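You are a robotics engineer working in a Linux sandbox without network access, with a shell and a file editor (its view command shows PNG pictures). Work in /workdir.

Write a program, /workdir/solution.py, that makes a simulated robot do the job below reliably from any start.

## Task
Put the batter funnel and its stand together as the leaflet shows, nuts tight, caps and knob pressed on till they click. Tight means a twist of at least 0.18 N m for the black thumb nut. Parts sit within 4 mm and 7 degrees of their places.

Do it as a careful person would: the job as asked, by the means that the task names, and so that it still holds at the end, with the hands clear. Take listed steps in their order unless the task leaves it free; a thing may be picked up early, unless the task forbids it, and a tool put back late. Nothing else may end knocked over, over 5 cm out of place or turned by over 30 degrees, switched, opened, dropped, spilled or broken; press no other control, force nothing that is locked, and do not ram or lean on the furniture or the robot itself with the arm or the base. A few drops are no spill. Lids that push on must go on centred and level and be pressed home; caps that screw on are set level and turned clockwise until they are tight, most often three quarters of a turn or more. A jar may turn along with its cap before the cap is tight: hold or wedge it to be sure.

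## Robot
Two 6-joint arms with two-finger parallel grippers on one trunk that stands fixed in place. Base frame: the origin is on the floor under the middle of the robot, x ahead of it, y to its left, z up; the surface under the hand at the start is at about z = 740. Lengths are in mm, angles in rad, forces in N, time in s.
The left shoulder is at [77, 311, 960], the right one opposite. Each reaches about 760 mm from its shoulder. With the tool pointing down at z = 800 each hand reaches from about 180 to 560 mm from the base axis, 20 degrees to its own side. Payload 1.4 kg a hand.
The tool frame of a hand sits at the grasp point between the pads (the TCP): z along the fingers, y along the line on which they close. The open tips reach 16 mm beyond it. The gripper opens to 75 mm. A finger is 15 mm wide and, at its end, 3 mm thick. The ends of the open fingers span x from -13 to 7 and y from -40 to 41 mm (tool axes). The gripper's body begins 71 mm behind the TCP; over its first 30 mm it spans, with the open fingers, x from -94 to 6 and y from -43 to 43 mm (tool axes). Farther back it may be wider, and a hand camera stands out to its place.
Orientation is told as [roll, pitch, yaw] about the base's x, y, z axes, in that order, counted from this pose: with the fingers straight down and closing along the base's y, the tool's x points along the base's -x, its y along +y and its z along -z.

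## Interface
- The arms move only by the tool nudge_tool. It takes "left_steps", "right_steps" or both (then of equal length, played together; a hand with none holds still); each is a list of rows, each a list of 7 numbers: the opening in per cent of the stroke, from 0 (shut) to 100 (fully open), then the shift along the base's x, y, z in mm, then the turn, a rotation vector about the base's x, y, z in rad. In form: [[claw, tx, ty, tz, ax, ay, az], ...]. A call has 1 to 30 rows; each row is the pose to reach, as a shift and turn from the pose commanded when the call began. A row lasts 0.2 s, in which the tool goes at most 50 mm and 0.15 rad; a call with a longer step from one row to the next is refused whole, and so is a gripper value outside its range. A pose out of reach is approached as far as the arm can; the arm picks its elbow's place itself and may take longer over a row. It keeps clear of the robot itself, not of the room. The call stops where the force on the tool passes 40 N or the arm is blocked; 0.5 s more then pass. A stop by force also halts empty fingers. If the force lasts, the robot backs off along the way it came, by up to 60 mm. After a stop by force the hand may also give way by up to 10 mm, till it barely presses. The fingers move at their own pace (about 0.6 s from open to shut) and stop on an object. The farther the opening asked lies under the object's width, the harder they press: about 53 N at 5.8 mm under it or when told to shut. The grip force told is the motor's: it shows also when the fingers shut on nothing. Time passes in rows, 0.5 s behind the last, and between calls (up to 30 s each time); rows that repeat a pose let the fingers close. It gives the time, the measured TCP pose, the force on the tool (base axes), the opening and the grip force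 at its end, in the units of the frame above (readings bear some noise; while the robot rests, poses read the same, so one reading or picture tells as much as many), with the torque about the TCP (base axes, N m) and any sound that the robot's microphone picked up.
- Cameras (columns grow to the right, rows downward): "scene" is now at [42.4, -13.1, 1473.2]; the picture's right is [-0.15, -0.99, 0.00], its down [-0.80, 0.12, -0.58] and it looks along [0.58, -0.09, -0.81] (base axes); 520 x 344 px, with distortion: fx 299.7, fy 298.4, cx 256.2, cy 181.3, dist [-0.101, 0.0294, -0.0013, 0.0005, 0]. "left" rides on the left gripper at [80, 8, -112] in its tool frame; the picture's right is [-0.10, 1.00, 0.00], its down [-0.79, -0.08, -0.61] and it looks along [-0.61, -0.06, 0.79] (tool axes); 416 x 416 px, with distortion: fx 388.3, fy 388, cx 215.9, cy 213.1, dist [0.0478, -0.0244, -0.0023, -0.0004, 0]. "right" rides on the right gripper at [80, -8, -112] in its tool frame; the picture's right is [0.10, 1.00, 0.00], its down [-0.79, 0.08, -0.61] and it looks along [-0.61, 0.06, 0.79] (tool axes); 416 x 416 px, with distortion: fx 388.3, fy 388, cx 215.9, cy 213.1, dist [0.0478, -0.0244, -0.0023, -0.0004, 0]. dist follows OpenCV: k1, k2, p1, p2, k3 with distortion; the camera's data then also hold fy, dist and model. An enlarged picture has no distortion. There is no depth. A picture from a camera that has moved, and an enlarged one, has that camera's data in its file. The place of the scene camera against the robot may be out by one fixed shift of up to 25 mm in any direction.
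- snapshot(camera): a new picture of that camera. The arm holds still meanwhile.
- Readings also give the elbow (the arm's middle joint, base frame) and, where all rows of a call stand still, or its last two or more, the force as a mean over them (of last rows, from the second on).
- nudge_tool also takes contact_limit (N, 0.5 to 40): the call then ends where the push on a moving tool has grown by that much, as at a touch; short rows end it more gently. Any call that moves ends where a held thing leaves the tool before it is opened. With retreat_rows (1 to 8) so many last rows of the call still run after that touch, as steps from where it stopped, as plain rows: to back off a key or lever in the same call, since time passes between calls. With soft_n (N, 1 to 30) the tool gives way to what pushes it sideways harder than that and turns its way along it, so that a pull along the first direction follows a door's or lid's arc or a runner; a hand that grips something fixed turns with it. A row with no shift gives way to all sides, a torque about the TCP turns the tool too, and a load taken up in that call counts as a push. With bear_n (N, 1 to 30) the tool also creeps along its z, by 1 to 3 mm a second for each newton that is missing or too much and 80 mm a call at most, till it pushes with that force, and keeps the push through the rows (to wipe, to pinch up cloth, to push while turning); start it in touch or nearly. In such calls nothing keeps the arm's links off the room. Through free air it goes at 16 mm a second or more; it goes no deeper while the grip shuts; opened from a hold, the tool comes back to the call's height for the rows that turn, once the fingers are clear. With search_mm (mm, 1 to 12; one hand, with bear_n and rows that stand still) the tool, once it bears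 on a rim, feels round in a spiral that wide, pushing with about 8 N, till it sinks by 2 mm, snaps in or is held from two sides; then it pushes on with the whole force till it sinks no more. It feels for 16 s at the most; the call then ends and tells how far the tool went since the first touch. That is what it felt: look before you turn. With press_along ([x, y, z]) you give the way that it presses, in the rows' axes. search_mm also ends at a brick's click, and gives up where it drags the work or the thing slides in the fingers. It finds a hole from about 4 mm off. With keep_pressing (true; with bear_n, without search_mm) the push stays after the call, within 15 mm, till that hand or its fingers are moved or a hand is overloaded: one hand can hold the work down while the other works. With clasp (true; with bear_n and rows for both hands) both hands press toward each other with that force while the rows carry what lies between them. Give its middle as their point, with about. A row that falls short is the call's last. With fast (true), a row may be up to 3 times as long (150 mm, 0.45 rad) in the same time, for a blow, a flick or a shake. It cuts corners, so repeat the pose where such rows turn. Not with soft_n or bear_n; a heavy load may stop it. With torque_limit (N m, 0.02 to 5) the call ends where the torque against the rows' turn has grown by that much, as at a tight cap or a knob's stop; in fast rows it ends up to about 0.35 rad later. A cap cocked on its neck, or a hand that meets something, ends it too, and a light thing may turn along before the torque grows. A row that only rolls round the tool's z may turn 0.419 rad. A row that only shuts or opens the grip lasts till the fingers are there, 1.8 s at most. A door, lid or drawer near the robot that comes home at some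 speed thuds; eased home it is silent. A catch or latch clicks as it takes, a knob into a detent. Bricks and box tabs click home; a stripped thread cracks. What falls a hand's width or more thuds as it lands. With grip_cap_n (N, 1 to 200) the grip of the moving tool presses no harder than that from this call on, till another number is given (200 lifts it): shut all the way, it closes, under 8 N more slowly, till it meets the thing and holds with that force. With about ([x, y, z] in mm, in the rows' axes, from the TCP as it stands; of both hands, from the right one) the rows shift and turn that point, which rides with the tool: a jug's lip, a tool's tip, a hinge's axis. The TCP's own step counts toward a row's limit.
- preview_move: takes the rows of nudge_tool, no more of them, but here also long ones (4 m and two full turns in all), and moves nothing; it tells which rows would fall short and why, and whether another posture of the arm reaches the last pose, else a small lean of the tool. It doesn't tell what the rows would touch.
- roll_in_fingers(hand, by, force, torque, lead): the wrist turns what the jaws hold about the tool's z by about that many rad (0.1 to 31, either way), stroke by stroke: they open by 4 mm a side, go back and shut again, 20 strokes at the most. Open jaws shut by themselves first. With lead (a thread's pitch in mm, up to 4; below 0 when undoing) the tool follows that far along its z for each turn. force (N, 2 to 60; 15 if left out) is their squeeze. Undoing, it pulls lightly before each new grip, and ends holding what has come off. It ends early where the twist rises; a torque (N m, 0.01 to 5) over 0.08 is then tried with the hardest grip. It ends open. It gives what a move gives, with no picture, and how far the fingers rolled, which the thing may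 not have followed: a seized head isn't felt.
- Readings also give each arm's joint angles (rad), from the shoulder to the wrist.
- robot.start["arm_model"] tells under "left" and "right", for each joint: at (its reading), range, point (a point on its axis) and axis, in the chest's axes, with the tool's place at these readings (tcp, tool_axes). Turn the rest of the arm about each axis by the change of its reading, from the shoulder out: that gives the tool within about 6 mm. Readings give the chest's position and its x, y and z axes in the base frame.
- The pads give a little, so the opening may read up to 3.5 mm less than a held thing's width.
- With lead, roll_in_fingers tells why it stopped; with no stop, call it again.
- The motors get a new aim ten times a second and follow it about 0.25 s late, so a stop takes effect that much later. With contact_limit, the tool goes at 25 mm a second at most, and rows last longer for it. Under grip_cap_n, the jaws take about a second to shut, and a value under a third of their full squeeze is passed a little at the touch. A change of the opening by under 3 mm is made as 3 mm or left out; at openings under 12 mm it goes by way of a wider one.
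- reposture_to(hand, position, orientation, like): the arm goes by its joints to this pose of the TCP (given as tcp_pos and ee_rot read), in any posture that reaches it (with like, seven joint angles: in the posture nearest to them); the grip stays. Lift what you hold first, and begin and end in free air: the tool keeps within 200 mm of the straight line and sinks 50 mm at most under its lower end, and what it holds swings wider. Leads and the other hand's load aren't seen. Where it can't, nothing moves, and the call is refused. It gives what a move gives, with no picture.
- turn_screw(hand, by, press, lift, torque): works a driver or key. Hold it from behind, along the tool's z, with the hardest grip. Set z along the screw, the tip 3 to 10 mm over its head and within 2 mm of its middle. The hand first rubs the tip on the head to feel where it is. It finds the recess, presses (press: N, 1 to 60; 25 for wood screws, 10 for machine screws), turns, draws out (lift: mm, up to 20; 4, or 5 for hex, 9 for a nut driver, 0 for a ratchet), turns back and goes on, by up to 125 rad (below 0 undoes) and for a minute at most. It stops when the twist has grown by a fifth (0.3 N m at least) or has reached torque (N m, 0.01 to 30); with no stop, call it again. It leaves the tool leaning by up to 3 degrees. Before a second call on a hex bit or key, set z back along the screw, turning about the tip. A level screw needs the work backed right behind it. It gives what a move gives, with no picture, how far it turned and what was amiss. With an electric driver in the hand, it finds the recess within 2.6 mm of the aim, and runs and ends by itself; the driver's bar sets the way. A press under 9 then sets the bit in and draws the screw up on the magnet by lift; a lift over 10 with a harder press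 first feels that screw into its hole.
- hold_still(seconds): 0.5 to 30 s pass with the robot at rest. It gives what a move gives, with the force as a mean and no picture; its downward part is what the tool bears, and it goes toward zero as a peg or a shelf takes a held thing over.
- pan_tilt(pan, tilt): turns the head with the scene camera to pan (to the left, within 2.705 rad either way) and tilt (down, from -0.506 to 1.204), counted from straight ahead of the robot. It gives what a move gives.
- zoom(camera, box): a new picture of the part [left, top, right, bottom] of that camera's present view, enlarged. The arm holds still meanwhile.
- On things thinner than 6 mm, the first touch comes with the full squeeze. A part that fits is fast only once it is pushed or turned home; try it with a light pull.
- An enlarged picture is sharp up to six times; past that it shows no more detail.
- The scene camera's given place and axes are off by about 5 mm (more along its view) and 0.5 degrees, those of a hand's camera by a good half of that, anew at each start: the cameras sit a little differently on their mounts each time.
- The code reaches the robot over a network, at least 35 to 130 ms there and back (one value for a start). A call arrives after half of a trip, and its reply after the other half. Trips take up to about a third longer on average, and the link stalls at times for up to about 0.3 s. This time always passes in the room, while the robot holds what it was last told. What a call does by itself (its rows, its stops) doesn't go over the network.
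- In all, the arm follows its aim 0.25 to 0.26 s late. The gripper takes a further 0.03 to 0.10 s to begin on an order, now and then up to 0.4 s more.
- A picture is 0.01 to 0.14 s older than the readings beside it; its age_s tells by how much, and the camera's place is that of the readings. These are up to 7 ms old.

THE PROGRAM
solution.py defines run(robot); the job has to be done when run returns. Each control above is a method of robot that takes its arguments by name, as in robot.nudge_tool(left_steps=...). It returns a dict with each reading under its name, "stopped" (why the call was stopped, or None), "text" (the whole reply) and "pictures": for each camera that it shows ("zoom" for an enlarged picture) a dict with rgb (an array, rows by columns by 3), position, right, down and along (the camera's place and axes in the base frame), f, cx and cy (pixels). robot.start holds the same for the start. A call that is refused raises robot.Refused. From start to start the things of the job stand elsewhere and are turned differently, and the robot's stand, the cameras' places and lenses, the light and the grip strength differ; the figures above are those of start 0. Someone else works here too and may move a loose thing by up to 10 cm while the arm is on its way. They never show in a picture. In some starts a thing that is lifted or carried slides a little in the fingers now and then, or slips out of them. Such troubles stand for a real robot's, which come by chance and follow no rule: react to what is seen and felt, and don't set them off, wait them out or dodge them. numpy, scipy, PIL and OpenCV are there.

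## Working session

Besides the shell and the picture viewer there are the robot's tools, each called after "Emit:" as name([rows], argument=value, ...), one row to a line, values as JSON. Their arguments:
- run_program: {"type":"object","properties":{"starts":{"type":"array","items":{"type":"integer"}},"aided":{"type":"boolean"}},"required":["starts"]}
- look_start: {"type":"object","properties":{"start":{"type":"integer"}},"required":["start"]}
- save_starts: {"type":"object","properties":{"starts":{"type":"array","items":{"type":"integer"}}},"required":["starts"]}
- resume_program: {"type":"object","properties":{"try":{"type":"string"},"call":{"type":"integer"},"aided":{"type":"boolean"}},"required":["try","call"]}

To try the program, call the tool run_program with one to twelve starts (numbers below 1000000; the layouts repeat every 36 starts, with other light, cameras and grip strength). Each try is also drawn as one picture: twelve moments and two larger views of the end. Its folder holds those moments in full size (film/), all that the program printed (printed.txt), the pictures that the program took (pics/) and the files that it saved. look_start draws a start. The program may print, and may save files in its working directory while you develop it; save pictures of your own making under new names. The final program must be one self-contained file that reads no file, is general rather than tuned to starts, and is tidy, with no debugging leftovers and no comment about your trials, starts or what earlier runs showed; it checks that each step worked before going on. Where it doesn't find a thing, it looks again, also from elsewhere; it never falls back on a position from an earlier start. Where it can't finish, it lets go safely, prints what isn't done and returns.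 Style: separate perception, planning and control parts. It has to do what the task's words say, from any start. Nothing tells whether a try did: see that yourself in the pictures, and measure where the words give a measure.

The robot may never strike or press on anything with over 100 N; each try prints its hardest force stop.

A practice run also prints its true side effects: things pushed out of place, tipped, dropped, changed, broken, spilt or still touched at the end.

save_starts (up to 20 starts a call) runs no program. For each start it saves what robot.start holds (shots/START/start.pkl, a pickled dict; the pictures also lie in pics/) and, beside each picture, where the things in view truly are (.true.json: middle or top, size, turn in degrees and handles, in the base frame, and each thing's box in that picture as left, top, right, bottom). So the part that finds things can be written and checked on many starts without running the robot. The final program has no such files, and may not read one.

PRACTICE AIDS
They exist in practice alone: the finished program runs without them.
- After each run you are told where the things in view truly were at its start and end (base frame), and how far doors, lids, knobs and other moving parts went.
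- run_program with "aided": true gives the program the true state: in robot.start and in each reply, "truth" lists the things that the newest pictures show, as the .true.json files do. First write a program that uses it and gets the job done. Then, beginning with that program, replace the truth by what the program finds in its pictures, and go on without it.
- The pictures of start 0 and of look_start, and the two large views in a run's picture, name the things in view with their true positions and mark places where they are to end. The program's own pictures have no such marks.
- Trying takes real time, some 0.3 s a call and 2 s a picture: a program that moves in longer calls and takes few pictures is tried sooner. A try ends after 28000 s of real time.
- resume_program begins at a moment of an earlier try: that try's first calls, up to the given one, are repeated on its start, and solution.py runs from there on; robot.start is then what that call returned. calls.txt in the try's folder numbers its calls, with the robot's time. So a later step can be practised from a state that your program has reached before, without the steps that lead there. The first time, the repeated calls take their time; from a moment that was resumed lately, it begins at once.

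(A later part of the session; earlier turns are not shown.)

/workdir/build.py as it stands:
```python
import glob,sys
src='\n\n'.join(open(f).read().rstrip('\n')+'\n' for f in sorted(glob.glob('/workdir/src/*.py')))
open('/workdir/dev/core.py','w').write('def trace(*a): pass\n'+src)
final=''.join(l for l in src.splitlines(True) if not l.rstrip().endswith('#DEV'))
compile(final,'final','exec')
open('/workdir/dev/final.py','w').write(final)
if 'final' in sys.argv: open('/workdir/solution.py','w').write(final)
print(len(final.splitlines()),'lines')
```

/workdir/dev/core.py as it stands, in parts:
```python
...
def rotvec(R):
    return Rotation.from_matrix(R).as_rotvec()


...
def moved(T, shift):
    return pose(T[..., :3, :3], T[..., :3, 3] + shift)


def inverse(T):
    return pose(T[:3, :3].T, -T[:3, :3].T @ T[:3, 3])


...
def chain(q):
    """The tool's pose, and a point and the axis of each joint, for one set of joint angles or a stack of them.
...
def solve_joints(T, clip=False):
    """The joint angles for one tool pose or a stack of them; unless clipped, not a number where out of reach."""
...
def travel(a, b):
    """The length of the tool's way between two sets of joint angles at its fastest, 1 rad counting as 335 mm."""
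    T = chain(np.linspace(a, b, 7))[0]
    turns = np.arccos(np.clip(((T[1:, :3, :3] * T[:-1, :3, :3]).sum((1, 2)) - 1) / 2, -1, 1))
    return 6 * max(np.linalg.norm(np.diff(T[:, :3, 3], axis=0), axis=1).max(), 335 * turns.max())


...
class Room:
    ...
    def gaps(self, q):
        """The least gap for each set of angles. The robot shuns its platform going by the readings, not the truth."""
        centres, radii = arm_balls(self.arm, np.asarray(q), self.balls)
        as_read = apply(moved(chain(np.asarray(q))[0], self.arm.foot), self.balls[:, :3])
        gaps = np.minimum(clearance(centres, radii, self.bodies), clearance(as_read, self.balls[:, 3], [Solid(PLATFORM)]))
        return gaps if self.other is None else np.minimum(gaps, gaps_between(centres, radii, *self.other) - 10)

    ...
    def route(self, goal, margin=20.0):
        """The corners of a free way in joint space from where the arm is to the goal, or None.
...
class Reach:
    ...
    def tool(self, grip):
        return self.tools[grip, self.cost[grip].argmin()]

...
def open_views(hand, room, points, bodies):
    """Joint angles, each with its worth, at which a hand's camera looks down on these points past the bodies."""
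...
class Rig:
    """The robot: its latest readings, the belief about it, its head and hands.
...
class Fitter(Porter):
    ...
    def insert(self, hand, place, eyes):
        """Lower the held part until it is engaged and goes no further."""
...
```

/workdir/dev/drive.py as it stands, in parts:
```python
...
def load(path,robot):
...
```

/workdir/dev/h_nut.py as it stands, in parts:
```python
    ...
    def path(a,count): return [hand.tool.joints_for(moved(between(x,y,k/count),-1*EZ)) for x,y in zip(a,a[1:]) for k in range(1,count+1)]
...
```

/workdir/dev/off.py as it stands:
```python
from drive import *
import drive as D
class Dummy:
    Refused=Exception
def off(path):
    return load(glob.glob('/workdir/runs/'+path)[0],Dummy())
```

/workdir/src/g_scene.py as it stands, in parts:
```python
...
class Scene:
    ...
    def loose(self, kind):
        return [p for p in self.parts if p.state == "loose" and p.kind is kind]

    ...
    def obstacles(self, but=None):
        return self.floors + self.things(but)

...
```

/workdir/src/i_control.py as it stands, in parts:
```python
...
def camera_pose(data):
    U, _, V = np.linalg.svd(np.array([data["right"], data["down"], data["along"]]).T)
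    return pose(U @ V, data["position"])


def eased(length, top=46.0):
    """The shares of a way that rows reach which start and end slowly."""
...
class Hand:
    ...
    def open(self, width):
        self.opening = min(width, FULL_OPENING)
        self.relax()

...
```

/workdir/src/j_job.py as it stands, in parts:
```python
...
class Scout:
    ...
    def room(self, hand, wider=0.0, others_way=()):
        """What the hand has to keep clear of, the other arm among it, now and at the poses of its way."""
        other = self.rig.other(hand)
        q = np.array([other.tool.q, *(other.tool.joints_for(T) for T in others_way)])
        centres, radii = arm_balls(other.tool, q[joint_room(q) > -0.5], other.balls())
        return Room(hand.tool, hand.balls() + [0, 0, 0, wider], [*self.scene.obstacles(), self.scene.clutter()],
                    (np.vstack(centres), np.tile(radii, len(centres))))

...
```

View /workdir/pics/a.png

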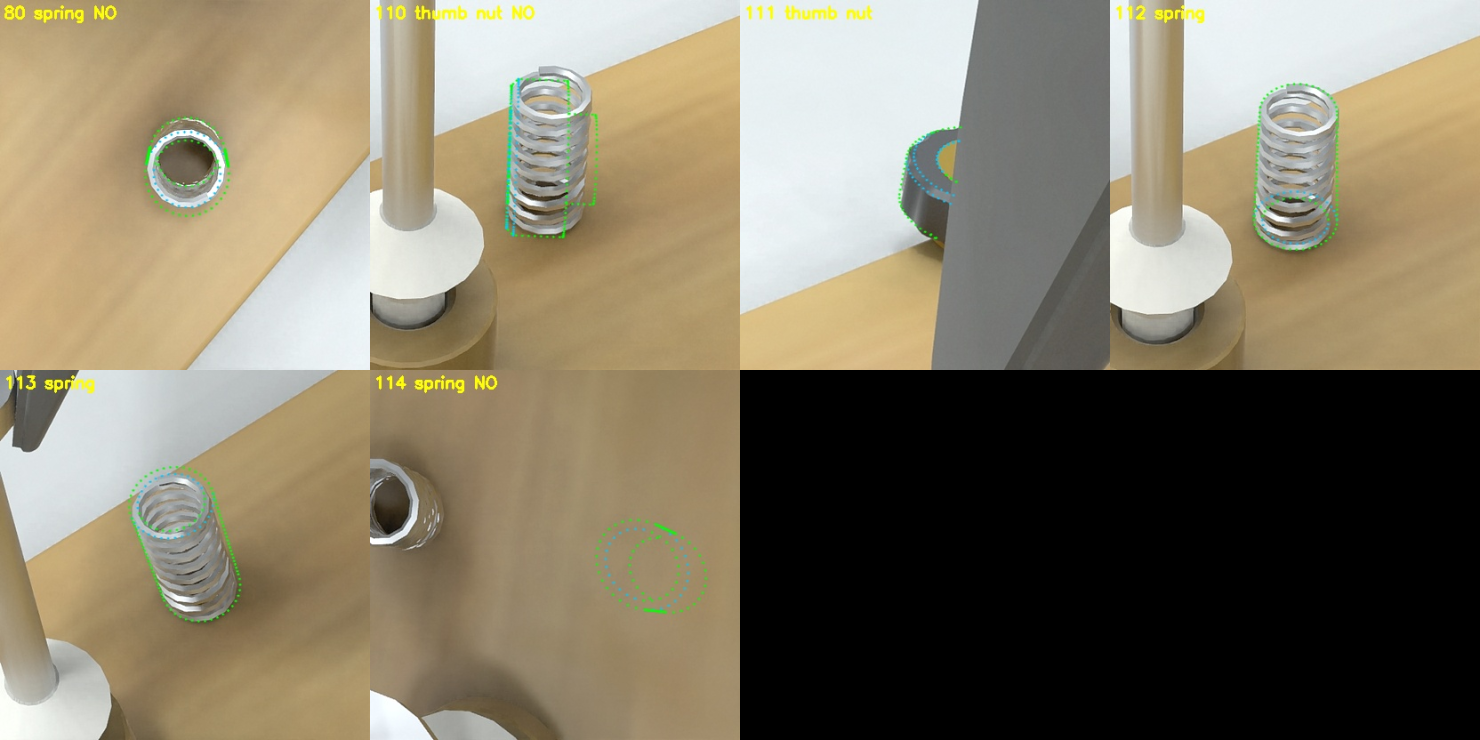

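```bash
cd /workdir && grep -h "TEXT" runs/04[14]_*/log.txt runs/036_*/log.txt | grep -v heard | cut -c1-420; sed -n '215,220p' runs/044_start12/calls.txt | cut -c1-400; cat src/c_kinematics.py; cd dev; cat > t42.py <<'E'
from t15 import *
job=off('044_start12/ck/0216*'); h=job.rig.hands[1]; part=job.scene.loose(KINDS['spring'])[0]
print(h.tool.q.round(2),h.aim.round(2),h.T[:3,3], job.rig.reply['right_joint angles'] if 'right_joint angles' in job.rig.reply else job.rig.reply.keys())
views=[(w,hand,q) for hand in job.rig.hands for w,q in open_views(hand,job.room(hand),part.points,job.scene.obstacles(part))]
for w,hand,q in sorted(views,key=lambda v:-v[0])[:3]:
    print(round(w,2),hand.side,q.round(2),[c.round(2) for c in job.room(hand).route(q) or []])
E
timeout 500 python3 t42.py; rm -f log.txt
```

```text
[217 329s] TEXT right hand out of reach, approached as far as the arm can: row 9 (row 9: the arm can't take that pose from this posture; short by 10.0 mm and 0.122 rad)
[52 60s] TEXT left hand out of reach, approached as far as the arm can: row 17 (row 17: the arm would meet the robot's body; short by 4.0 mm and 0.017 rad)
[71 96s] TEXT right hand out of reach, approached as far as the arm can: row 7 (row 7: the arm would meet the robot's body; short by 18.0 mm and 0.105 rad)
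[473 529s] TEXT left hand out of reach, approached as far as the arm can: row 6 (row 6: the arm would meet the robot's body; short by 11.0 mm and 0.035 rad)
[474 531s] TEXT left hand out of reach, approached as far as the arm can: row 1 (row 1: the arm would meet the robot's body; short by 42.0 mm and 0.14 rad)
[754 806s] TEXT right hand out of reach, approached as far as the arm can: row 1 (row 1: the arm would meet the other arm; short by 9.0 mm and 0.017 rad)
[757 806s] TEXT right hand out of reach, approached as far as the arm can: row 1 (row 1: the arm would meet the other arm; short by 11.0 mm and 0.017 rad)
[758 808s] TEXT right hand out of reach, approached as far as the arm can: row 1 (row 1: the arm would meet the other arm; short by 9.0 mm and 0.017 rad)
[759 808s] TEXT right hand out of reach, approached as far as the arm can: row 1 (row 1: the arm would meet the other arm; short by 9.0 mm and 0.017 rad)
[760 809s] TEXT right hand out of reach, approached as far as the arm can: row 1 (row 1: the arm would meet the other arm; short by 8.0 mm and 0.017 rad)
[761 810s] TEXT right hand out of reach, approached as far as the arm can: row 1 (row 1: the arm would meet the other arm; short by 8.0 mm and 0.017 rad)
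[72 110s] TEXT right hand out of reach, approached as far as the arm can: row 14 (row 14: the arm would meet the robot's body; short by 13.0 mm and 0.07 rad)
[678 732s] TEXT right hand out of reach, approached as far as the arm can: row 1 (row 1: joint 4 at its end (1 is at the shoulder); short by 5.0 mm and 0.017 rad)
[703 690s] TEXT left hand out of reach, approached as far as the arm can: row 1 (row 1: the arm would meet the robot's body; short by 6.0 mm and 0.035 rad)
[779 826s] TEXT left hand out of reach, approached as far as the arm can: row 5 (row 5: the arm would meet the robot's body; short by 14.0 mm and 0.052 rad)
[780 828s] TEXT left hand out of reach, approached as far as the arm can: row 1 (row 1: the arm would meet the robot's body; short by 34.0 mm and 0.105 rad)
[781 828s] TEXT left hand out of reach, approached as far as the arm can: row 1 (row 1: the arm would meet the robot's body; short by 35.0 mm and 0.105 rad)
[68 100s] TEXT right hand out of reach, approached as far as the arm can: row 5 (row 5: the arm would meet the robot's body; short by 6.0 mm and 0.035 rad)
[70 102s] TEXT right hand out of reach, approached as far as the arm can: row 2 (row 2: the arm would meet the robot's body; short by 12.0 mm and 0.087 rad)
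[1133 1464s] TEXT right hand out of reach, approached as far as the arm can: row 4 (row 4: the arm would meet the robot's body; short by 8.0 mm and 0.017 rad)
[1134 1466s] TEXT right hand out of reach, approached as far as the arm can: row 1 (row 1: the arm would meet the robot's body; short by 10.0 mm and 0.017 rad)
[1135 1467s] TEXT right hand out of reach, approached as far as the arm can: row 1 (row 1: the arm would meet the robot's body; short by 11.0 mm and 0.017 rad)
[1136 1468s] TEXT right hand out of reach, approached as far as the arm can: row 1 (row 1: the arm would meet the robot's body; short by 10.0 mm and 0.017 rad)
[1137 1469s] TEXT right hand out of reach, approached as far as the arm can: row 1 (row 1: the arm would meet the robot's body; short by 10.0 mm and 0.017 rad)
[1138 1469s] TEXT right hand out of reach, approached as far as the arm can: row 1 (row 1: the arm would meet the robot's body; short by 10.0 mm and 0.017 rad)
[1141 1471s] TEXT right hand out of reach, approached as far as the arm can: row 1 (row 1: the arm would meet the robot's body; short by 4.0 mm and 0.0 rad)
[1142 1472s] TEXT right hand out of reach, approached as far as the arm can: row 1 (row 1: the arm would meet the robot's body; short by 4.0 mm and 0.0 rad)
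[1143 1473s] TEXT right hand out of reach, approached as far as the arm can: row 1 (row 1: the arm would meet the robot's body; short by 4.0 mm and 0.0 rad)
[1144 1474s] TEXT right hand out of reach, approached as far as the arm can: row 1 (row 1: the arm would meet the robot's body; short by 4.0 mm and 0.0 rad)
[1145 1474s] TEXT right hand out of reach, approached as far as the arm can: row 1 (row 1: the arm would meet the robot's body; short by 5.0 mm and 0.017 rad)
[1146 1475s] TEXT right hand out of reach, approached as far as the arm can: row 1 (row 1: the arm would meet the robot's body; short by 9.0 mm and 0.035 rad)
[1147 1476s] TEXT right hand out of reach, approached as far as the arm can: row 1 (row 1: the arm would meet the robot's body; short by 13.0 mm and 0.017 rad)
[56 66s] TEXT left hand out of reach, approached as far as the arm can: row 7 (row 7: the arm would meet the robot's body; short by 18.0 mm and 0.105 rad)
[72 89s] TEXT right hand out of reach, approached as far as the arm can: row 13 (row 13: the arm would meet the robot's body; short by 4.0 mm and 0.035 rad)
[74 93s] TEXT right hand out of reach, approached as far as the arm can: row 4 (row 4: the arm would meet the robot's body; short by 14.0 mm and 0.14 rad)
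[76 94s] TEXT right hand out of reach, approached as far as the arm can: row 1 (row 1: the arm would meet the robot's body; short by 10.0 mm and 0.035 rad)
[78 95s] TEXT right hand out of reach, approached as far as the arm can: row 2 (row 2: the arm would meet the robot's body; short by 4.0 mm and 0.052 rad)
[68 92s] TEXT right hand out of reach, approached as far as the arm can: row 7 (row 7: the arm would meet the robot's body; short by 8.0 mm and 0.052 rad)
[70 97s] TEXT right hand out of reach, approached as far as the arm can: row 14 (row 14: the arm would meet the robot's body; short by 14.0 mm and 0.07 rad)
215 329.1 s nudge_tool
216 329.2 s zoom
217 340.4 s nudge_tool
218 340.5 s zoom
219 345.1 s nudge_tool
220 346.2 s nudge_tool
# ======================================================================================
# Model of an arm: yaw, shoulder, elbow, wrist pitch, wrist lean, roll
# ======================================================================================

SHOULDER_OUT, UPPER_ARM, FOREARM, WRIST_DROP = 20.0, 264.0, (245.0, 60.0), 74.0
WRIST_TO_TCP = np.array([-44.0, 0.0, -166.3])
FINGERS_DOWN = np.diag([-1.0, 1.0, -1.0])
JOINT_LOW = np.array([-2.0, -1.535, 0.42, -1.535, -1.535, -2.059])
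JOINT_HIGH = np.array([2.0, 2.059, 3.054, 1.535, 1.535, 2.059])
JOINT_STIFFNESS = np.array([80.0, 80.0, 80.0, 10.0, 10.0, 10.0])


def chain(q):
    """The tool's pose, and a point and the axis of each joint, for one set of joint angles or a stack of them.

    They are told about the point where the yaw axis is at the shoulder's height.
    """
    yaw = turning(EZ, q[..., 0])
    upper = yaw @ turning(EY, q[..., 1])
    lower = upper @ turning(EY, q[..., 2])
    pitched = lower @ turning(EY, q[..., 3] - np.pi)
    hand = pitched @ turning(EX, q[..., 4]) @ turning(EZ, q[..., 5])
    shoulder = SHOULDER_OUT * yaw[..., 0]
    elbow = shoulder + UPPER_ARM * upper[..., 2]
    wrist = elbow + FOREARM[0] * lower[..., 2] - FOREARM[1] * lower[..., 0]
    knuckle = wrist - WRIST_DROP * pitched[..., 2]
    points = np.stack([0 * shoulder, shoulder, elbow, wrist, knuckle, knuckle], -2)
    axes = np.stack([yaw[..., 2], yaw[..., 1], yaw[..., 1], yaw[..., 1], pitched[..., 0], hand[..., 2]], -2)
    return pose(hand @ FINGERS_DOWN, knuckle + hand @ WRIST_TO_TCP), points, axes


def solve_joints(T, clip=False):
    """The joint angles for one tool pose or a stack of them; unless clipped, not a number where out of reach."""
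    hand = T[..., :3, :3] @ FINGERS_DOWN
    knuckle = T[..., :3, 3] - hand @ WRIST_TO_TCP
    yaw = np.arctan2(knuckle[..., 1], knuckle[..., 0])
    c, s = np.cos(yaw)[..., None], np.sin(yaw)[..., None]
    out, across = c * hand[..., 0, :] + s * hand[..., 1, :], c * hand[..., 1, :] - s * hand[..., 0, :]
    pitch = np.arctan2(out[..., 2], hand[..., 2, 2])
    r = np.hypot(knuckle[..., 0], knuckle[..., 1]) + WRIST_DROP * np.sin(pitch) - SHOULDER_OUT
    z = knuckle[..., 2] + WRIST_DROP * np.cos(pitch)
    forearm = np.hypot(*FOREARM)
    cosine = (r * r + z * z - UPPER_ARM ** 2 - forearm ** 2) / (2 * UPPER_ARM * forearm)
    bend = np.arccos(np.where(np.abs(cosine) <= 1, cosine, np.sign(cosine) if clip else np.nan))
    shoulder = np.arctan2(r, z) - np.arctan2(forearm * np.sin(bend), UPPER_ARM + forearm * np.cos(bend))
    elbow = bend + np.arctan2(FOREARM[1], FOREARM[0])
    return np.stack([yaw, shoulder, elbow, pitch + np.pi - shoulder - elbow,
                     -np.arcsin(np.clip(across[..., 2], -1, 1)), np.arctan2(across[..., 0], across[..., 1])], -1)


def travel(a, b):
    """The length of the tool's way between two sets of joint angles at its fastest, 1 rad counting as 335 mm."""
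    T = chain(np.linspace(a, b, 7))[0]
    turns = np.arccos(np.clip(((T[1:, :3, :3] * T[:-1, :3, :3]).sum((1, 2)) - 1) / 2, -1, 1))
    return 6 * max(np.linalg.norm(np.diff(T[:, :3, 3], axis=0), axis=1).max(), 335 * turns.max())


def joint_room(q):
    """How far the nearest joint is from its limit; below zero where the pose can't be had."""
    return np.nan_to_num(np.minimum(q - JOINT_LOW, JOINT_HIGH - q).min(-1), nan=-1.0)


def jacobian(q, at):
    """The shift of a point (told in the tool's frame) and the tool's turn for a turn of each joint."""
    T, points, axes = chain(q)
    return np.c_[np.cross(axes, apply(T, at) - points), axes].T


def softness(q):
    """By how many mm the tool gives way upward for each newton."""
    T, points, axes = chain(q)
    levers = np.cross(axes, T[..., None, :3, 3] - points)[..., 2]
    return (levers ** 2 / JOINT_STIFFNESS).sum(-1) / 1000


def weight_torques(q):
    """What the arm's own weight asks of each joint (N m)."""
    T, points, axes = chain(q)
    masses = [(1.2, points[1:3].mean(0), 1), (1.0, points[2:4].mean(0), 2), (0.45, points[3], 2),
              (0.4, points[4], 3), (0.7, apply(T, [-40, 0, -90]), 5)]
    total = np.zeros(6)
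    for mass, centre, last in masses:
        arm = centre - points[:last + 1]
        total[:last + 1] += mass * 9.81e-3 * (arm[:, 0] * axes[:last + 1, 1] - arm[:, 1] * axes[:last + 1, 0])
    return total


def tool_axes(heading, pitch):
    """The tool's axes with the fingers closing level and leaning by pitch toward the heading."""
    return turning(EZ, heading) @ turning(-EY, pitch) @ FINGERS_DOWN
[ 0.2  1.1  0.7  0.9  0.2 -0.7] [ 0.2  1.1  0.7  0.9  0.2 -0.7] [ 122.3 -172.9  857. ] [0.168, 1.079, 0.0, 0.709, 0.953, 1.393, 0.714]
0.7 right [-0.1  1.   0.8  1.1  0.6 -1.8] [array([-0.1,  1. ,  0.8,  1.1,  0.6, -1.8])]
0.55 right [ 0.3  0.7  1.3  0.8 -0.1 -0.2] [array([ 0.1,  0.7,  1.2,  0.8,  0.2, -0.7]), array([ 0.3,  0.7,  1.3,  0.8, -0.1, -0.2])]
0.55 right [ 0.3  0.8  1.1  0.9 -0.2 -0.6] [array([ 0.1,  0.7,  1.2,  0.8,  0.2, -0.7]), array([ 0.3,  0.8,  1.1,  0.9, -0.2, -0.6])]
```

```bash
cd /workdir && ls runs/044_start12/pics | sed -n '1,3p;140,150p' | tr '\n' ' '; ls runs/044_start12/pics | wc -l; ls runs/044_start12/film; cat runs/044_start12/pics/$(ls runs/044_start12/pics | grep json | sed -n 140p); python3 - <<'E'
import pickle,glob
d=pickle.load(open(glob.glob('/workdir/shots/*/start.pkl')[0],'rb'))
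for s in ('right',):
    for j in d['arm_model'][s]['joints'] if 'joints' in d['arm_model'][s] else d['arm_model'][s].items(): print(j)
E
```

```text
000_left.json 000_left.png 000_right.json 1008_zoom.png 100_zoom.json 100_zoom.png 1014_zoom.json 1014_zoom.png 1015_zoom.json 1015_zoom.png 1016_zoom.json 1016_zoom.png 1017_zoom.json 1017_zoom.png 1614
00_0s.png
01_39s.png
02_80s.png
03_142s.png
04_206s.png
05_329s.png
06_481s.png
07_705s.png
08_825s.png
09_1014s.png
10_1185s.png
11_1410s.png
{"position": [30.0, 0.0, 1460.7], "right": [0.0009, -1.0, 0.0], "down": [-0.8917, -0.0008, -0.4527], "along": [0.4527, 0.0004, -0.8917], "f": 1818.1, "cx": -40.3, "cy": 627.5, "age_s": 0.041}('at', [0.7751, 0.31119, 0.0, 1.40534, 1.42436, 1.579, 0.76986])
('range', [[-2.58309, 3.01942], [-1.53589, 2.05949], [0.0, 0.0], [0.03491, 3.05433], [-1.53589, 1.53589], [0.03491, 3.10669], [-2.05949, 2.05949]])
('point', [[60.0, -300.0, -40.9], [74.3, -286.0, 0.0], [74.3, -286.0, 0.0], [132.0, -229.4, 251.3], [311.4, -53.7, 275.1], [339.6, -26.0, 201.2], [311.7, -53.8, 165.8]])
('axis', [[0.0, 0.0, 1.0], [-0.6998, 0.7143, 0.0], [0.0, 0.0, 0.0], [-0.6998, 0.7143, 0.0], [-0.6998, 0.7143, 0.0], [-0.7143, -0.6998, -0.0007], [0.0063, -0.0053, -1.0]])
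('slides', [False, False, False, False, False, False, False])
('tcp', [268.5, -54.8, 34.6])
('tool_axes', [[-1.0, -0.0053, -0.0062], [-0.0053, 1.0, -0.0054], [0.0063, -0.0053, -1.0]])
```

```bash
cd /workdir/dev; cat > t42.py <<'E'
from t15 import *
import json
job=off('044_start12/ck/0216*'); h=job.rig.hands[1]
np.set_printoptions(precision=2,suppress=True)
for n in (216,218):
    d=json.load(open(glob.glob(f'/workdir/runs/044_start12/pics/{n}_*.json')[0]))
    T=camera_pose(d)@inverse(h.mounts[0]); print(n,solve_joints(moved(T,-h.foot),clip=True),T[:3,3])
part=job.scene.loose(KINDS['spring'])[0]
views=[(w,hand,q) for hand in job.rig.hands for w,q in open_views(hand,job.room(hand),part.points,job.scene.obstacles(part))]
w,hand,q=max(views,key=lambda v:v[0]); print(q,moved(chain(q)[0],h.foot)[:3,3])
for s in eased(travel(h.tool.q,q)): qq=h.tool.q+s*(q-h.tool.q); print(qq,moved(chain(qq)[0],h.foot)[:3,3], job.room(h).gaps(qq[None]))
E
timeout 500 python3 t42.py; rm -f log.txt; cd ..; python3 -c "
import cv2,numpy as np
a=[cv2.imread('runs/044_start12/film/'+f) for f in ('04_206s.png','05_329s.png','06_481s.png')]
print(a[0].shape); cv2.imwrite('pics/a.png',np.hstack(a))"
```

```text
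216 [ 1.98  0.66  0.24  2.95 -0.98  0.67] [  95.46    0.16 1340.19]
218 [ 1.98  0.66  0.24  2.95 -0.98  0.67] [  95.46    0.16 1340.19]
[-0.06  1.01  0.79  1.1   0.59 -1.83] [ 618.16 -207.85  923.71]
[ 0.16  1.07  0.72  0.95  0.19 -0.74] [ 606.98 -150.24  864.44] [-1.03]
[ 0.15  1.07  0.72  0.96  0.21 -0.81] [ 606.61 -152.11  867.23] [3.03]
[ 0.13  1.06  0.73  0.97  0.25 -0.91] [ 606.38 -155.25  871.88] [8.89]
[ 0.11  1.06  0.74  0.99  0.29 -1.01] [ 606.54 -158.78  876.89] [13.76]
[ 0.09  1.05  0.74  1.    0.33 -1.11] [ 607.07 -162.74  882.21] [17.96]
[ 0.06  1.05  0.75  1.02  0.36 -1.2 ] [ 607.95 -167.19  887.76] [16.54]
[ 0.04  1.04  0.76  1.03  0.4  -1.3 ] [ 609.12 -172.16  893.48] [15.54]
[ 0.02  1.03  0.76  1.04  0.44 -1.4 ] [ 610.55 -177.68  899.28] [16.22]
[ 0.    1.03  0.77  1.06  0.47 -1.5 ] [ 612.17 -183.76  905.11] [18.97]
[-0.02  1.02  0.78  1.07  0.51 -1.6 ] [ 613.93 -190.41  910.89] [23.31]
[-0.04  1.02  0.78  1.08  0.55 -1.7 ] [ 615.77 -197.62  916.56] [27.48]
[-0.05  1.01  0.79  1.09  0.57 -1.77] [ 617.09 -203.14  920.53] [27.58]
[-0.06  1.01  0.79  1.1   0.59 -1.82] [ 617.89 -206.61  922.89] [27.2]
[-0.06  1.01  0.79  1.1   0.59 -1.83] [ 618.16 -207.85  923.71] [27.11]
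(400, 640, 3)
```

View /workdir/pics/a.png

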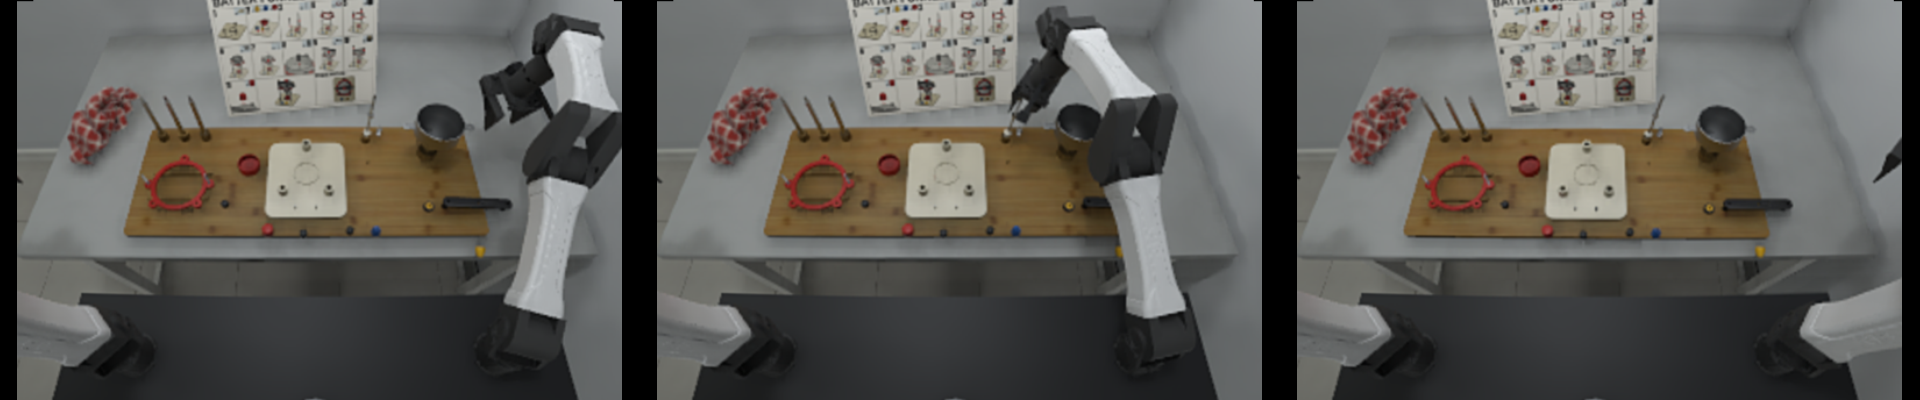

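```bash
cd /workdir && cat > solution.py <<'E'
import sys; sys.path.insert(0,'/workdir/dev')
from core import *
def run(robot):
    rig=Rig(robot); h=rig.hands[1]; rng=np.random.default_rng(0); np.set_printoptions(precision=2,suppress=True,linewidth=200)
    def prev(qs):
        start=chain(h.tool.q)[0]
        steps=[[100,*(T[:3,3]-start[:3,3]),*rotvec(T[:3,:3]@start[:3,:3].T)] for T in chain(np.array(qs))[0]]
        return robot.preview_move(right_steps=np.array(steps).tolist())['text'].replace('\n',' | ')
    a=np.array([0.16,1.07,0.72,0.95,0.19,-0.74]); b=np.array([-0.06,1.01,0.79,1.1,0.59,-1.83])
    print(prev([*np.linspace(h.tool.q,a,13)[1:],*(a+eased(travel(a,b))[:,None]*(b-a))])[:600])
    f=open('scan.txt','w')
    for k in range(150):
        q=np.array([0,0.7,rng.uniform(.5,1.6),rng.uniform(-.5,1.4),rng.uniform(-1.3,1.3),rng.uniform(-2,2)])
        t=prev(np.linspace(h.tool.q,q,25)[1:])
        print(q,t[:260],file=f)
E
python3 build.py
```

```text
2963 lines
```

Emit:
run_program(starts=[0])

```text
start 0: the program ran to its end; ended at 16 s after 151 calls; force stops 0; side effects: none; picture: runs/047_start0/film.png
truly, at the start (base frame, mm): stand leg middle [560.0, 355.0, 828.0], turned -90.0 degrees; stand leg middle [560.0, 297.0, 828.0], turned -90.0 degrees; stand leg middle [560.0, 239.0, 828.0], turned -90.0 degrees; drip cup middle [490.0, 120.0, 763.0], turned -157.0 degrees; narrow nozzle middle [533.0, -229.0, 763.0], turned 108.0 degrees; wide nozzle middle [362.0, -195.0, 763.0], turned 40.0 degrees; carrier ring middle [413.0, 280.0, 785.0], turned -90.0 degrees; steel batter funnel middle [503.0, -379.0, 815.0], turned 81.0 degrees; valve rod middle [550.0, -185.0, 832.0], turned -90.0 degrees; valve spring middle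 [472.0, -229.0, 765.0], turned -170.0 degrees; valve bridge middle [390.0, -340.0, 765.0], turned -90.0 degrees; leg cap middle [613.0, 283.0, 747.0], turned -24.0 degrees; leg cap middle [278.0, -149.0, 759.0], turned 98.0 degrees; leg cap middle [330.0, 128.0, 759.0], turned -122.0 degrees; black thumb nut middle [320.0, -300.0, 759.0], turned -90.0 degrees; black thumb nut middle [323.0, -413.0, 759.0], turned -42.0 degrees
truly, at the end (base frame, mm): stand leg middle [560.0, 355.0, 828.0], turned -90.0 degrees; stand leg middle [560.0, 297.0, 828.0], turned -90.0 degrees; stand leg middle [560.0, 239.0, 828.0], turned -90.0 degrees; drip cup middle [490.0, 120.0, 763.0], turned -157.0 degrees; narrow nozzle middle [533.0, -229.0, 763.0], turned 108.0 degrees; wide nozzle middle [362.0, -195.0, 763.0], turned 40.0 degrees; carrier ring middle [413.0, 280.0, 785.0], turned -90.0 degrees; steel batter funnel middle [503.0, -379.0, 815.0], turned 81.0 degrees; valve rod middle [550.0, -185.0, 832.0], turned -90.0 degrees; valve spring middle [472.0, -229.0, 765.0], turned -170.0 degrees; valve bridge middle [390.0, -340.0, 765.0], turned -90.0 degrees; leg cap middle [613.0, 283.0, 747.0], turned -24.0 degrees; leg cap middle [278.0, -149.0, 759.0], turned 98.0 degrees; leg cap middle [330.0, 128.0, 759.0], turned -122.0 degrees; black thumb nut middle [320.0, -300.0, 759.0], turned -90.0 degrees; black thumb nut middle [323.0, -413.0, 759.0], turned -42.0 degrees
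every row is in reach
```

```bash
cd /workdir && grep -c "every row" runs/047_start0/scan.txt; grep -v "every row" runs/047_start0/scan.txt | cut -c1-230 | head -30
```

```text
150
```

```bash
cd /workdir && sed -n '/===== cap on the far/,$p' runs/044_start11/log.txt | grep -vE "CHECKPOINT|ident|head|look" | cut -c1-130 | head -48; grep -h "press" runs/044_*/log.txt | awk '{print $4,$5}' | sort | uniq -c
```

```text
[413 393s] ===== cap on the far leg
[420 393s] plan cap right 15.39 30.0 14.0 1.0 True [-40.4 158.9 758.8] 0.0
[426 411s] steer right [ -0.2   0.4   2.    0.4 -14.4 -11.3] 2
[432 415s] steer right [  0.2   0.4  -0.4  11.8 -45.4 -13.1] 4
[435 417s] steer right [1.3 0.4 0.8 5.  0.2 4.7] 1
[436 418s] grip 16.7 55.4
[446 432s] steer right [  1.8   1.2   4.7  -2.5 -25.3  -5.9] 2
[452 435s] steer right [ -0.5  -0.3  -0.1  -3.1  -0.2 -12.4] 4
[453 437s] entered [-1.5 -0.4  2.9  0. ]
[456 438s] down [0.2 0.4 2.8 0. ] [-6.7, -3.9, -1.1]
[457 438s] TEXT heard: snap
[457 442s] press 17 True [-4.5, -2.3, -2.0]
[459 444s] Traceback (most recent call last):
  File "/workdir/dev/drive.py", line 89, in drive
    try: job.complete(place)
         ~~~~~~~~~~~~^^^^^^^
  File "/workdir/dev/core.py", line 2926, in complete
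    self.seat(place)
    ~~~~~~~~~^^^^^^^
  File "/workdir/dev/core.py", line 2864, in seat
    self.back_off(hand)
    ~~~~~~~~~~~~~^^^^^^
  File "/workdir/dev/core.py", line 2636, in back_off
    hand.slide([T for T in way_out(hand.T)[2:] if joint_room(hand.tool.joints_for(T)) > 0])
    ~~~~~~~~~~^^^^^^^^^^^^^^^^^^^^^^^^^^^^^^^^^^^^^^^^^^^^^^^^^^^^^^^^^^^^^^^^^^^^^^^^^^^^^
  File "/workdir/dev/core.py", line 2189, in slide
    self.follow(path, free)
    ~~~~~~~~~~~^^^^^^^^^^^^
  File "/workdir/dev/core.py", line 2164, in follow
    trace('follow', self.side, free, q0, lead, way, path[-1], self.aim, self.tool.q, len(path))  #DEV
                                                    ~~~~^^^^
IndexError: list index out of range

     23 17 False
     16 17 True
      3 26 False
     20 26 True
      6 28 False
      5 28 True
      3 32 False
      6 33 False
      6 36 False
```

```bash
cd /workdir && grep -E "press (26|28|32|33|36) False|press 28 True|MEND" runs/044_*/log.txt | cut -c10-90
```

```text
start17/log.txt:[1823 1722s] MEND
start17/log.txt:[1854 1797s] press 28 False [0.3, -1.5, 2.9]
start17/log.txt:[1868 1815s] press 33 False [-0.5, 0.6, 2.1]
start17/log.txt:[1877 1828s] press 36 False [0.9, -0.3, 1.5]
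start17/log.txt:    if job.rig.popped: log('MEND'); job.mend()
start37/log.txt:[473 531s] press 26 False [0.5, 0.8, 20.7]
start37/log.txt:[474 532s] press 32 False [0.4, -0.4, 20.4]
start37/log.txt:[500 574s] press 28 True [-1.4, -0.5, 0.7]
start37/log.txt:[565 658s] press 26 False [-0.7, -0.7, 0.1]
start37/log.txt:[566 662s] press 32 False [1.3, 0.9, 0.1]
start37/log.txt:[584 694s] press 28 True [-2.0, -0.3, -0.7]
start37/log.txt:[917 1265s] MEND
start37/log.txt:[949 1336s] press 28 True [-0.8, -1.4, 1.0]
start37/log.txt:[964 1357s] press 28 False [4.1, 2.6, 4.3]
start37/log.txt:[978 1371s] press 33 False [1.0, -0.2, 4.4]
start37/log.txt:[992 1385s] press 36 False [-2.1, -1.3, 5.9]
start37/log.txt:[1010 1409s] press 28 True [-0.7, 0.0, 0.9]
start40/log.txt:[939 1177s] MEND
start40/log.txt:[985 1259s] press 28 False [-3.8, -1.4, -1.1]
start40/log.txt:[996 1271s] press 33 False [-0.2, 0.4, 3.2]
start40/log.txt:[1019 1291s] press 36 False [1.5, 0.9, 5.4]
start40/log.txt:[1032 1316s] press 28 False [0.7, 0.3, 1.8]
start40/log.txt:[1048 1334s] press 33 False [0.2, 0.1, 1.2]
start40/log.txt:[1057 1348s] press 36 False [-0.7, -0.3, 0.5]
start40/log.txt:    if job.rig.popped: log('MEND'); job.mend()
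start42/log.txt:[1316 1755s] MEND
start42/log.txt:[1344 1824s] press 28 False [-1.5, 0.7, 0.6]
start42/log.txt:[1353 1837s] press 33 False [0.4, 0.0, 0.1]
start42/log.txt:[1362 1852s] press 36 False [0.4, -0.5, 1.3]
start42/log.txt:[1380 1880s] press 28 False [0.8, 1.0, 2.7]
start42/log.txt:[1389 1893s] press 33 False [-1.3, -0.7, 0.8]
start42/log.txt:[1406 1914s] press 36 False [-1.4, 0.0, 2.2]
start42/log.txt:    if job.rig.popped: log('MEND'); job.mend()
start51/log.txt:[780 828s] press 26 False [0.1, 3.0, 11.0]
start51/log.txt:[781 829s] press 32 False [-0.4, 2.6, 11.2]
start51/log.txt:[799 857s] press 28 True [1.2, 0.5, 1.2]
```

```bash
cd /workdir && for s in 37 40 42 17 9; do echo "-- $s"; grep -B2 -E "heard:.*pop" runs/044_start$s/log.txt | grep -v look | cut -c1-130 | head -6; done; grep -h -E "stroke True" runs/044_start{36,43,51,8}/log.txt | cut -c1-90 | head -20; cat runs/046*/log.txt | tail -20 | cut -c1-140
```

```text
-- 37
[910 1240s] steer left [-0.3 -0.  -1.1 -8.3  0.3 -7.5] 2
[913 1253s] TEXT heard: pop, pop
-- 40
[925 1135s] steer left [ 0.7  0.5  0.4  7.   5.2 -1.2] 1
[928 1143s] TEXT heard: pop, pop
--
[932 1155s] steer left [ 0.2  0.  -1.2 -5.1 -7.8 -3.6] 1
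[934 1156s] TEXT heard: pop
-- 42
[1309 1730s] steer right [ -0.5  -0.3  -0.1   9.5 -16.3  -3.7] 2
[1312 1742s] TEXT heard: pop
-- 17
[1816 1698s] steer left [  0.8   0.5   0.7 -13.6 -11.1   4.9] 1
[1819 1709s] TEXT heard: pop
-- 9
[861 1066s] steer left [ -0.2  -0.1   1.3 -11.8  -7.6 -11.6] 2
[863 1067s] STOPPED stopped in row 30 (left hand): the held thing left the tool; the commanded pose is now the measured one
[863 1067s] TEXT heard: pop, pop
--
[880 1113s] steer left [  0.1   0.2  -0.7 -10.3   6.    2.9] 2
[883 1121s] STOPPED stopped in row 20 (left hand): the held thing left the tool; the commanded pose is now the measured one
[880 1051s] stroke True 4 True 0.42 23.8 [-3.4, 0.1, 0.1]
[887 1066s] stroke True 4 True 0.2 23.8 [0.5, -0.8, -1.4]
[1042 1367s] stroke True 4 True 0.39 23.8 [-2.4, -3.5, 0.6]
[1051 1392s] stroke True 4 True 0.6 24.1 [-1.3, -2.9, 0.5]
[1153 1325s] stroke True 4 True 0.64 24.0 [-3.0, -0.7, -0.9]
[1159 1335s] stroke True 4 True 0.16 23.6 [0.2, -0.5, -0.1]
[1294 1633s] stroke True 4 False 0.19 23.8 [-2.4, -3.4, 1.3]
[1310 1669s] stroke True 4 True 0.64 24.0 [-1.9, -5.1, 0.0]
[1317 1683s] stroke True 4 True 0.19 23.6 [-0.3, -0.9, -0.5]
[1096 1322s] stroke True 4 True 0.39 24.4 [0.6, -1.6, -0.8]
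[1101 1331s] stroke True 4 True 0.12 24.0 [0.4, 0.2, -0.1]
[1233 1615s] stroke True 4 True 0.57 23.8 [-2.6, -2.8, -0.4]
[1239 1627s] stroke True 4 True 0.18 23.6 [-0.1, -2.6, -0.1]
[1073 1360s] stroke True 4 True 0.57 24.0 [-2.9, 0.1, -0.6]
[1080 1374s] stroke True 4 True 0.07 23.7 [0.2, 0.5, 0.2]
[1221 1684s] stroke True 4 True 0.48 23.7 [-1.0, -3.1, 0.0]
[1226 1699s] stroke True 4 True 0.14 23.7 [0.6, -1.4, 1.4]
[1773 1871s] look 695 l 0.79 s2.3 thumb nut:0.64/486/1.5 carrier ring:0.94/308/1.0 bridge:0.90/267/1.0
[1773 1871s] steer left [ 0.4 -0.   1.  -7.6 -4.4  8.3] 0
[1776 1879s] loosened 156.0 -89.0 [393.0, 20.0]
[1778 1880s] look 696 l 0.69 s3.9 thumb nut:0.57/494/4.0 carrier ring:0.97/39/2.0 bridge:0.93/207/2.5
[1780 1882s] steer left [ -0.2   0.1  -0.3 -12.6  -7.1  -3.5] 2
[1780 1882s] steer left [ -0.2   0.1  -0.3 -12.6  -7.1  -3.5] 0
[1782 1884s] STOPPED stopped in row 16 (left hand): the torque grew by the amount asked; the commanded pose is now the measured one
[1782 1890s] stroke False 12 True -0.07 24.5 [1.1, -0.6, 0.9]
[1783 1891s] light True 46.0 -90.0 [393.0, 20.0]
[1785 1894s] look 697 l 0.74 s1.7 thumb nut:0.63/487/0.3 carrier ring:0.92/96/1.3 bridge:0.93/192/1.3
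[1787 1895s] steer left [-0.1 -0.2 -0.9 -0.8 -6.6 -4. ] 2
[1790 1909s] firm 0.32 False -0.06 0.33 22.0 -90.0 [394.0, 20.0]
[1792 1911s] look 698 l 0.73 s0.9 thumb nut:0.62/485/0.3 carrier ring:0.93/98/0.3 bridge:0.91/192/0.3
[1792 1911s] steer left [-0.6  0.6 -0.6 -2.3  2.5 -5.2] 0
[1794 1913s] STOPPED stopped in row 12 (left hand): the torque grew by the amount asked; the commanded pose is now the measured one
[1795 1919s] firm 0.32 True -0.07 0.03 21.0 -90.0 [393.0, 20.0]
[1797 1920s] look 699 l 0.74 s0.7 thumb nut:0.63/485/0.3 carrier ring:0.95/102/0.2 bridge:0.91/197/0.2
[1798 1922s] steer left [-0.1  0.1 -0.7 -4.2 -8.5  7.7] 1
[1800 1923s] STOPPED stopped in row 13 (left hand): the torque grew by the amount asked; the commanded pose is now the measured one
[1801 1929s] firm 0.32 True -0.05 0.07 20.0 -90.0 [393.0, 20.0]
```

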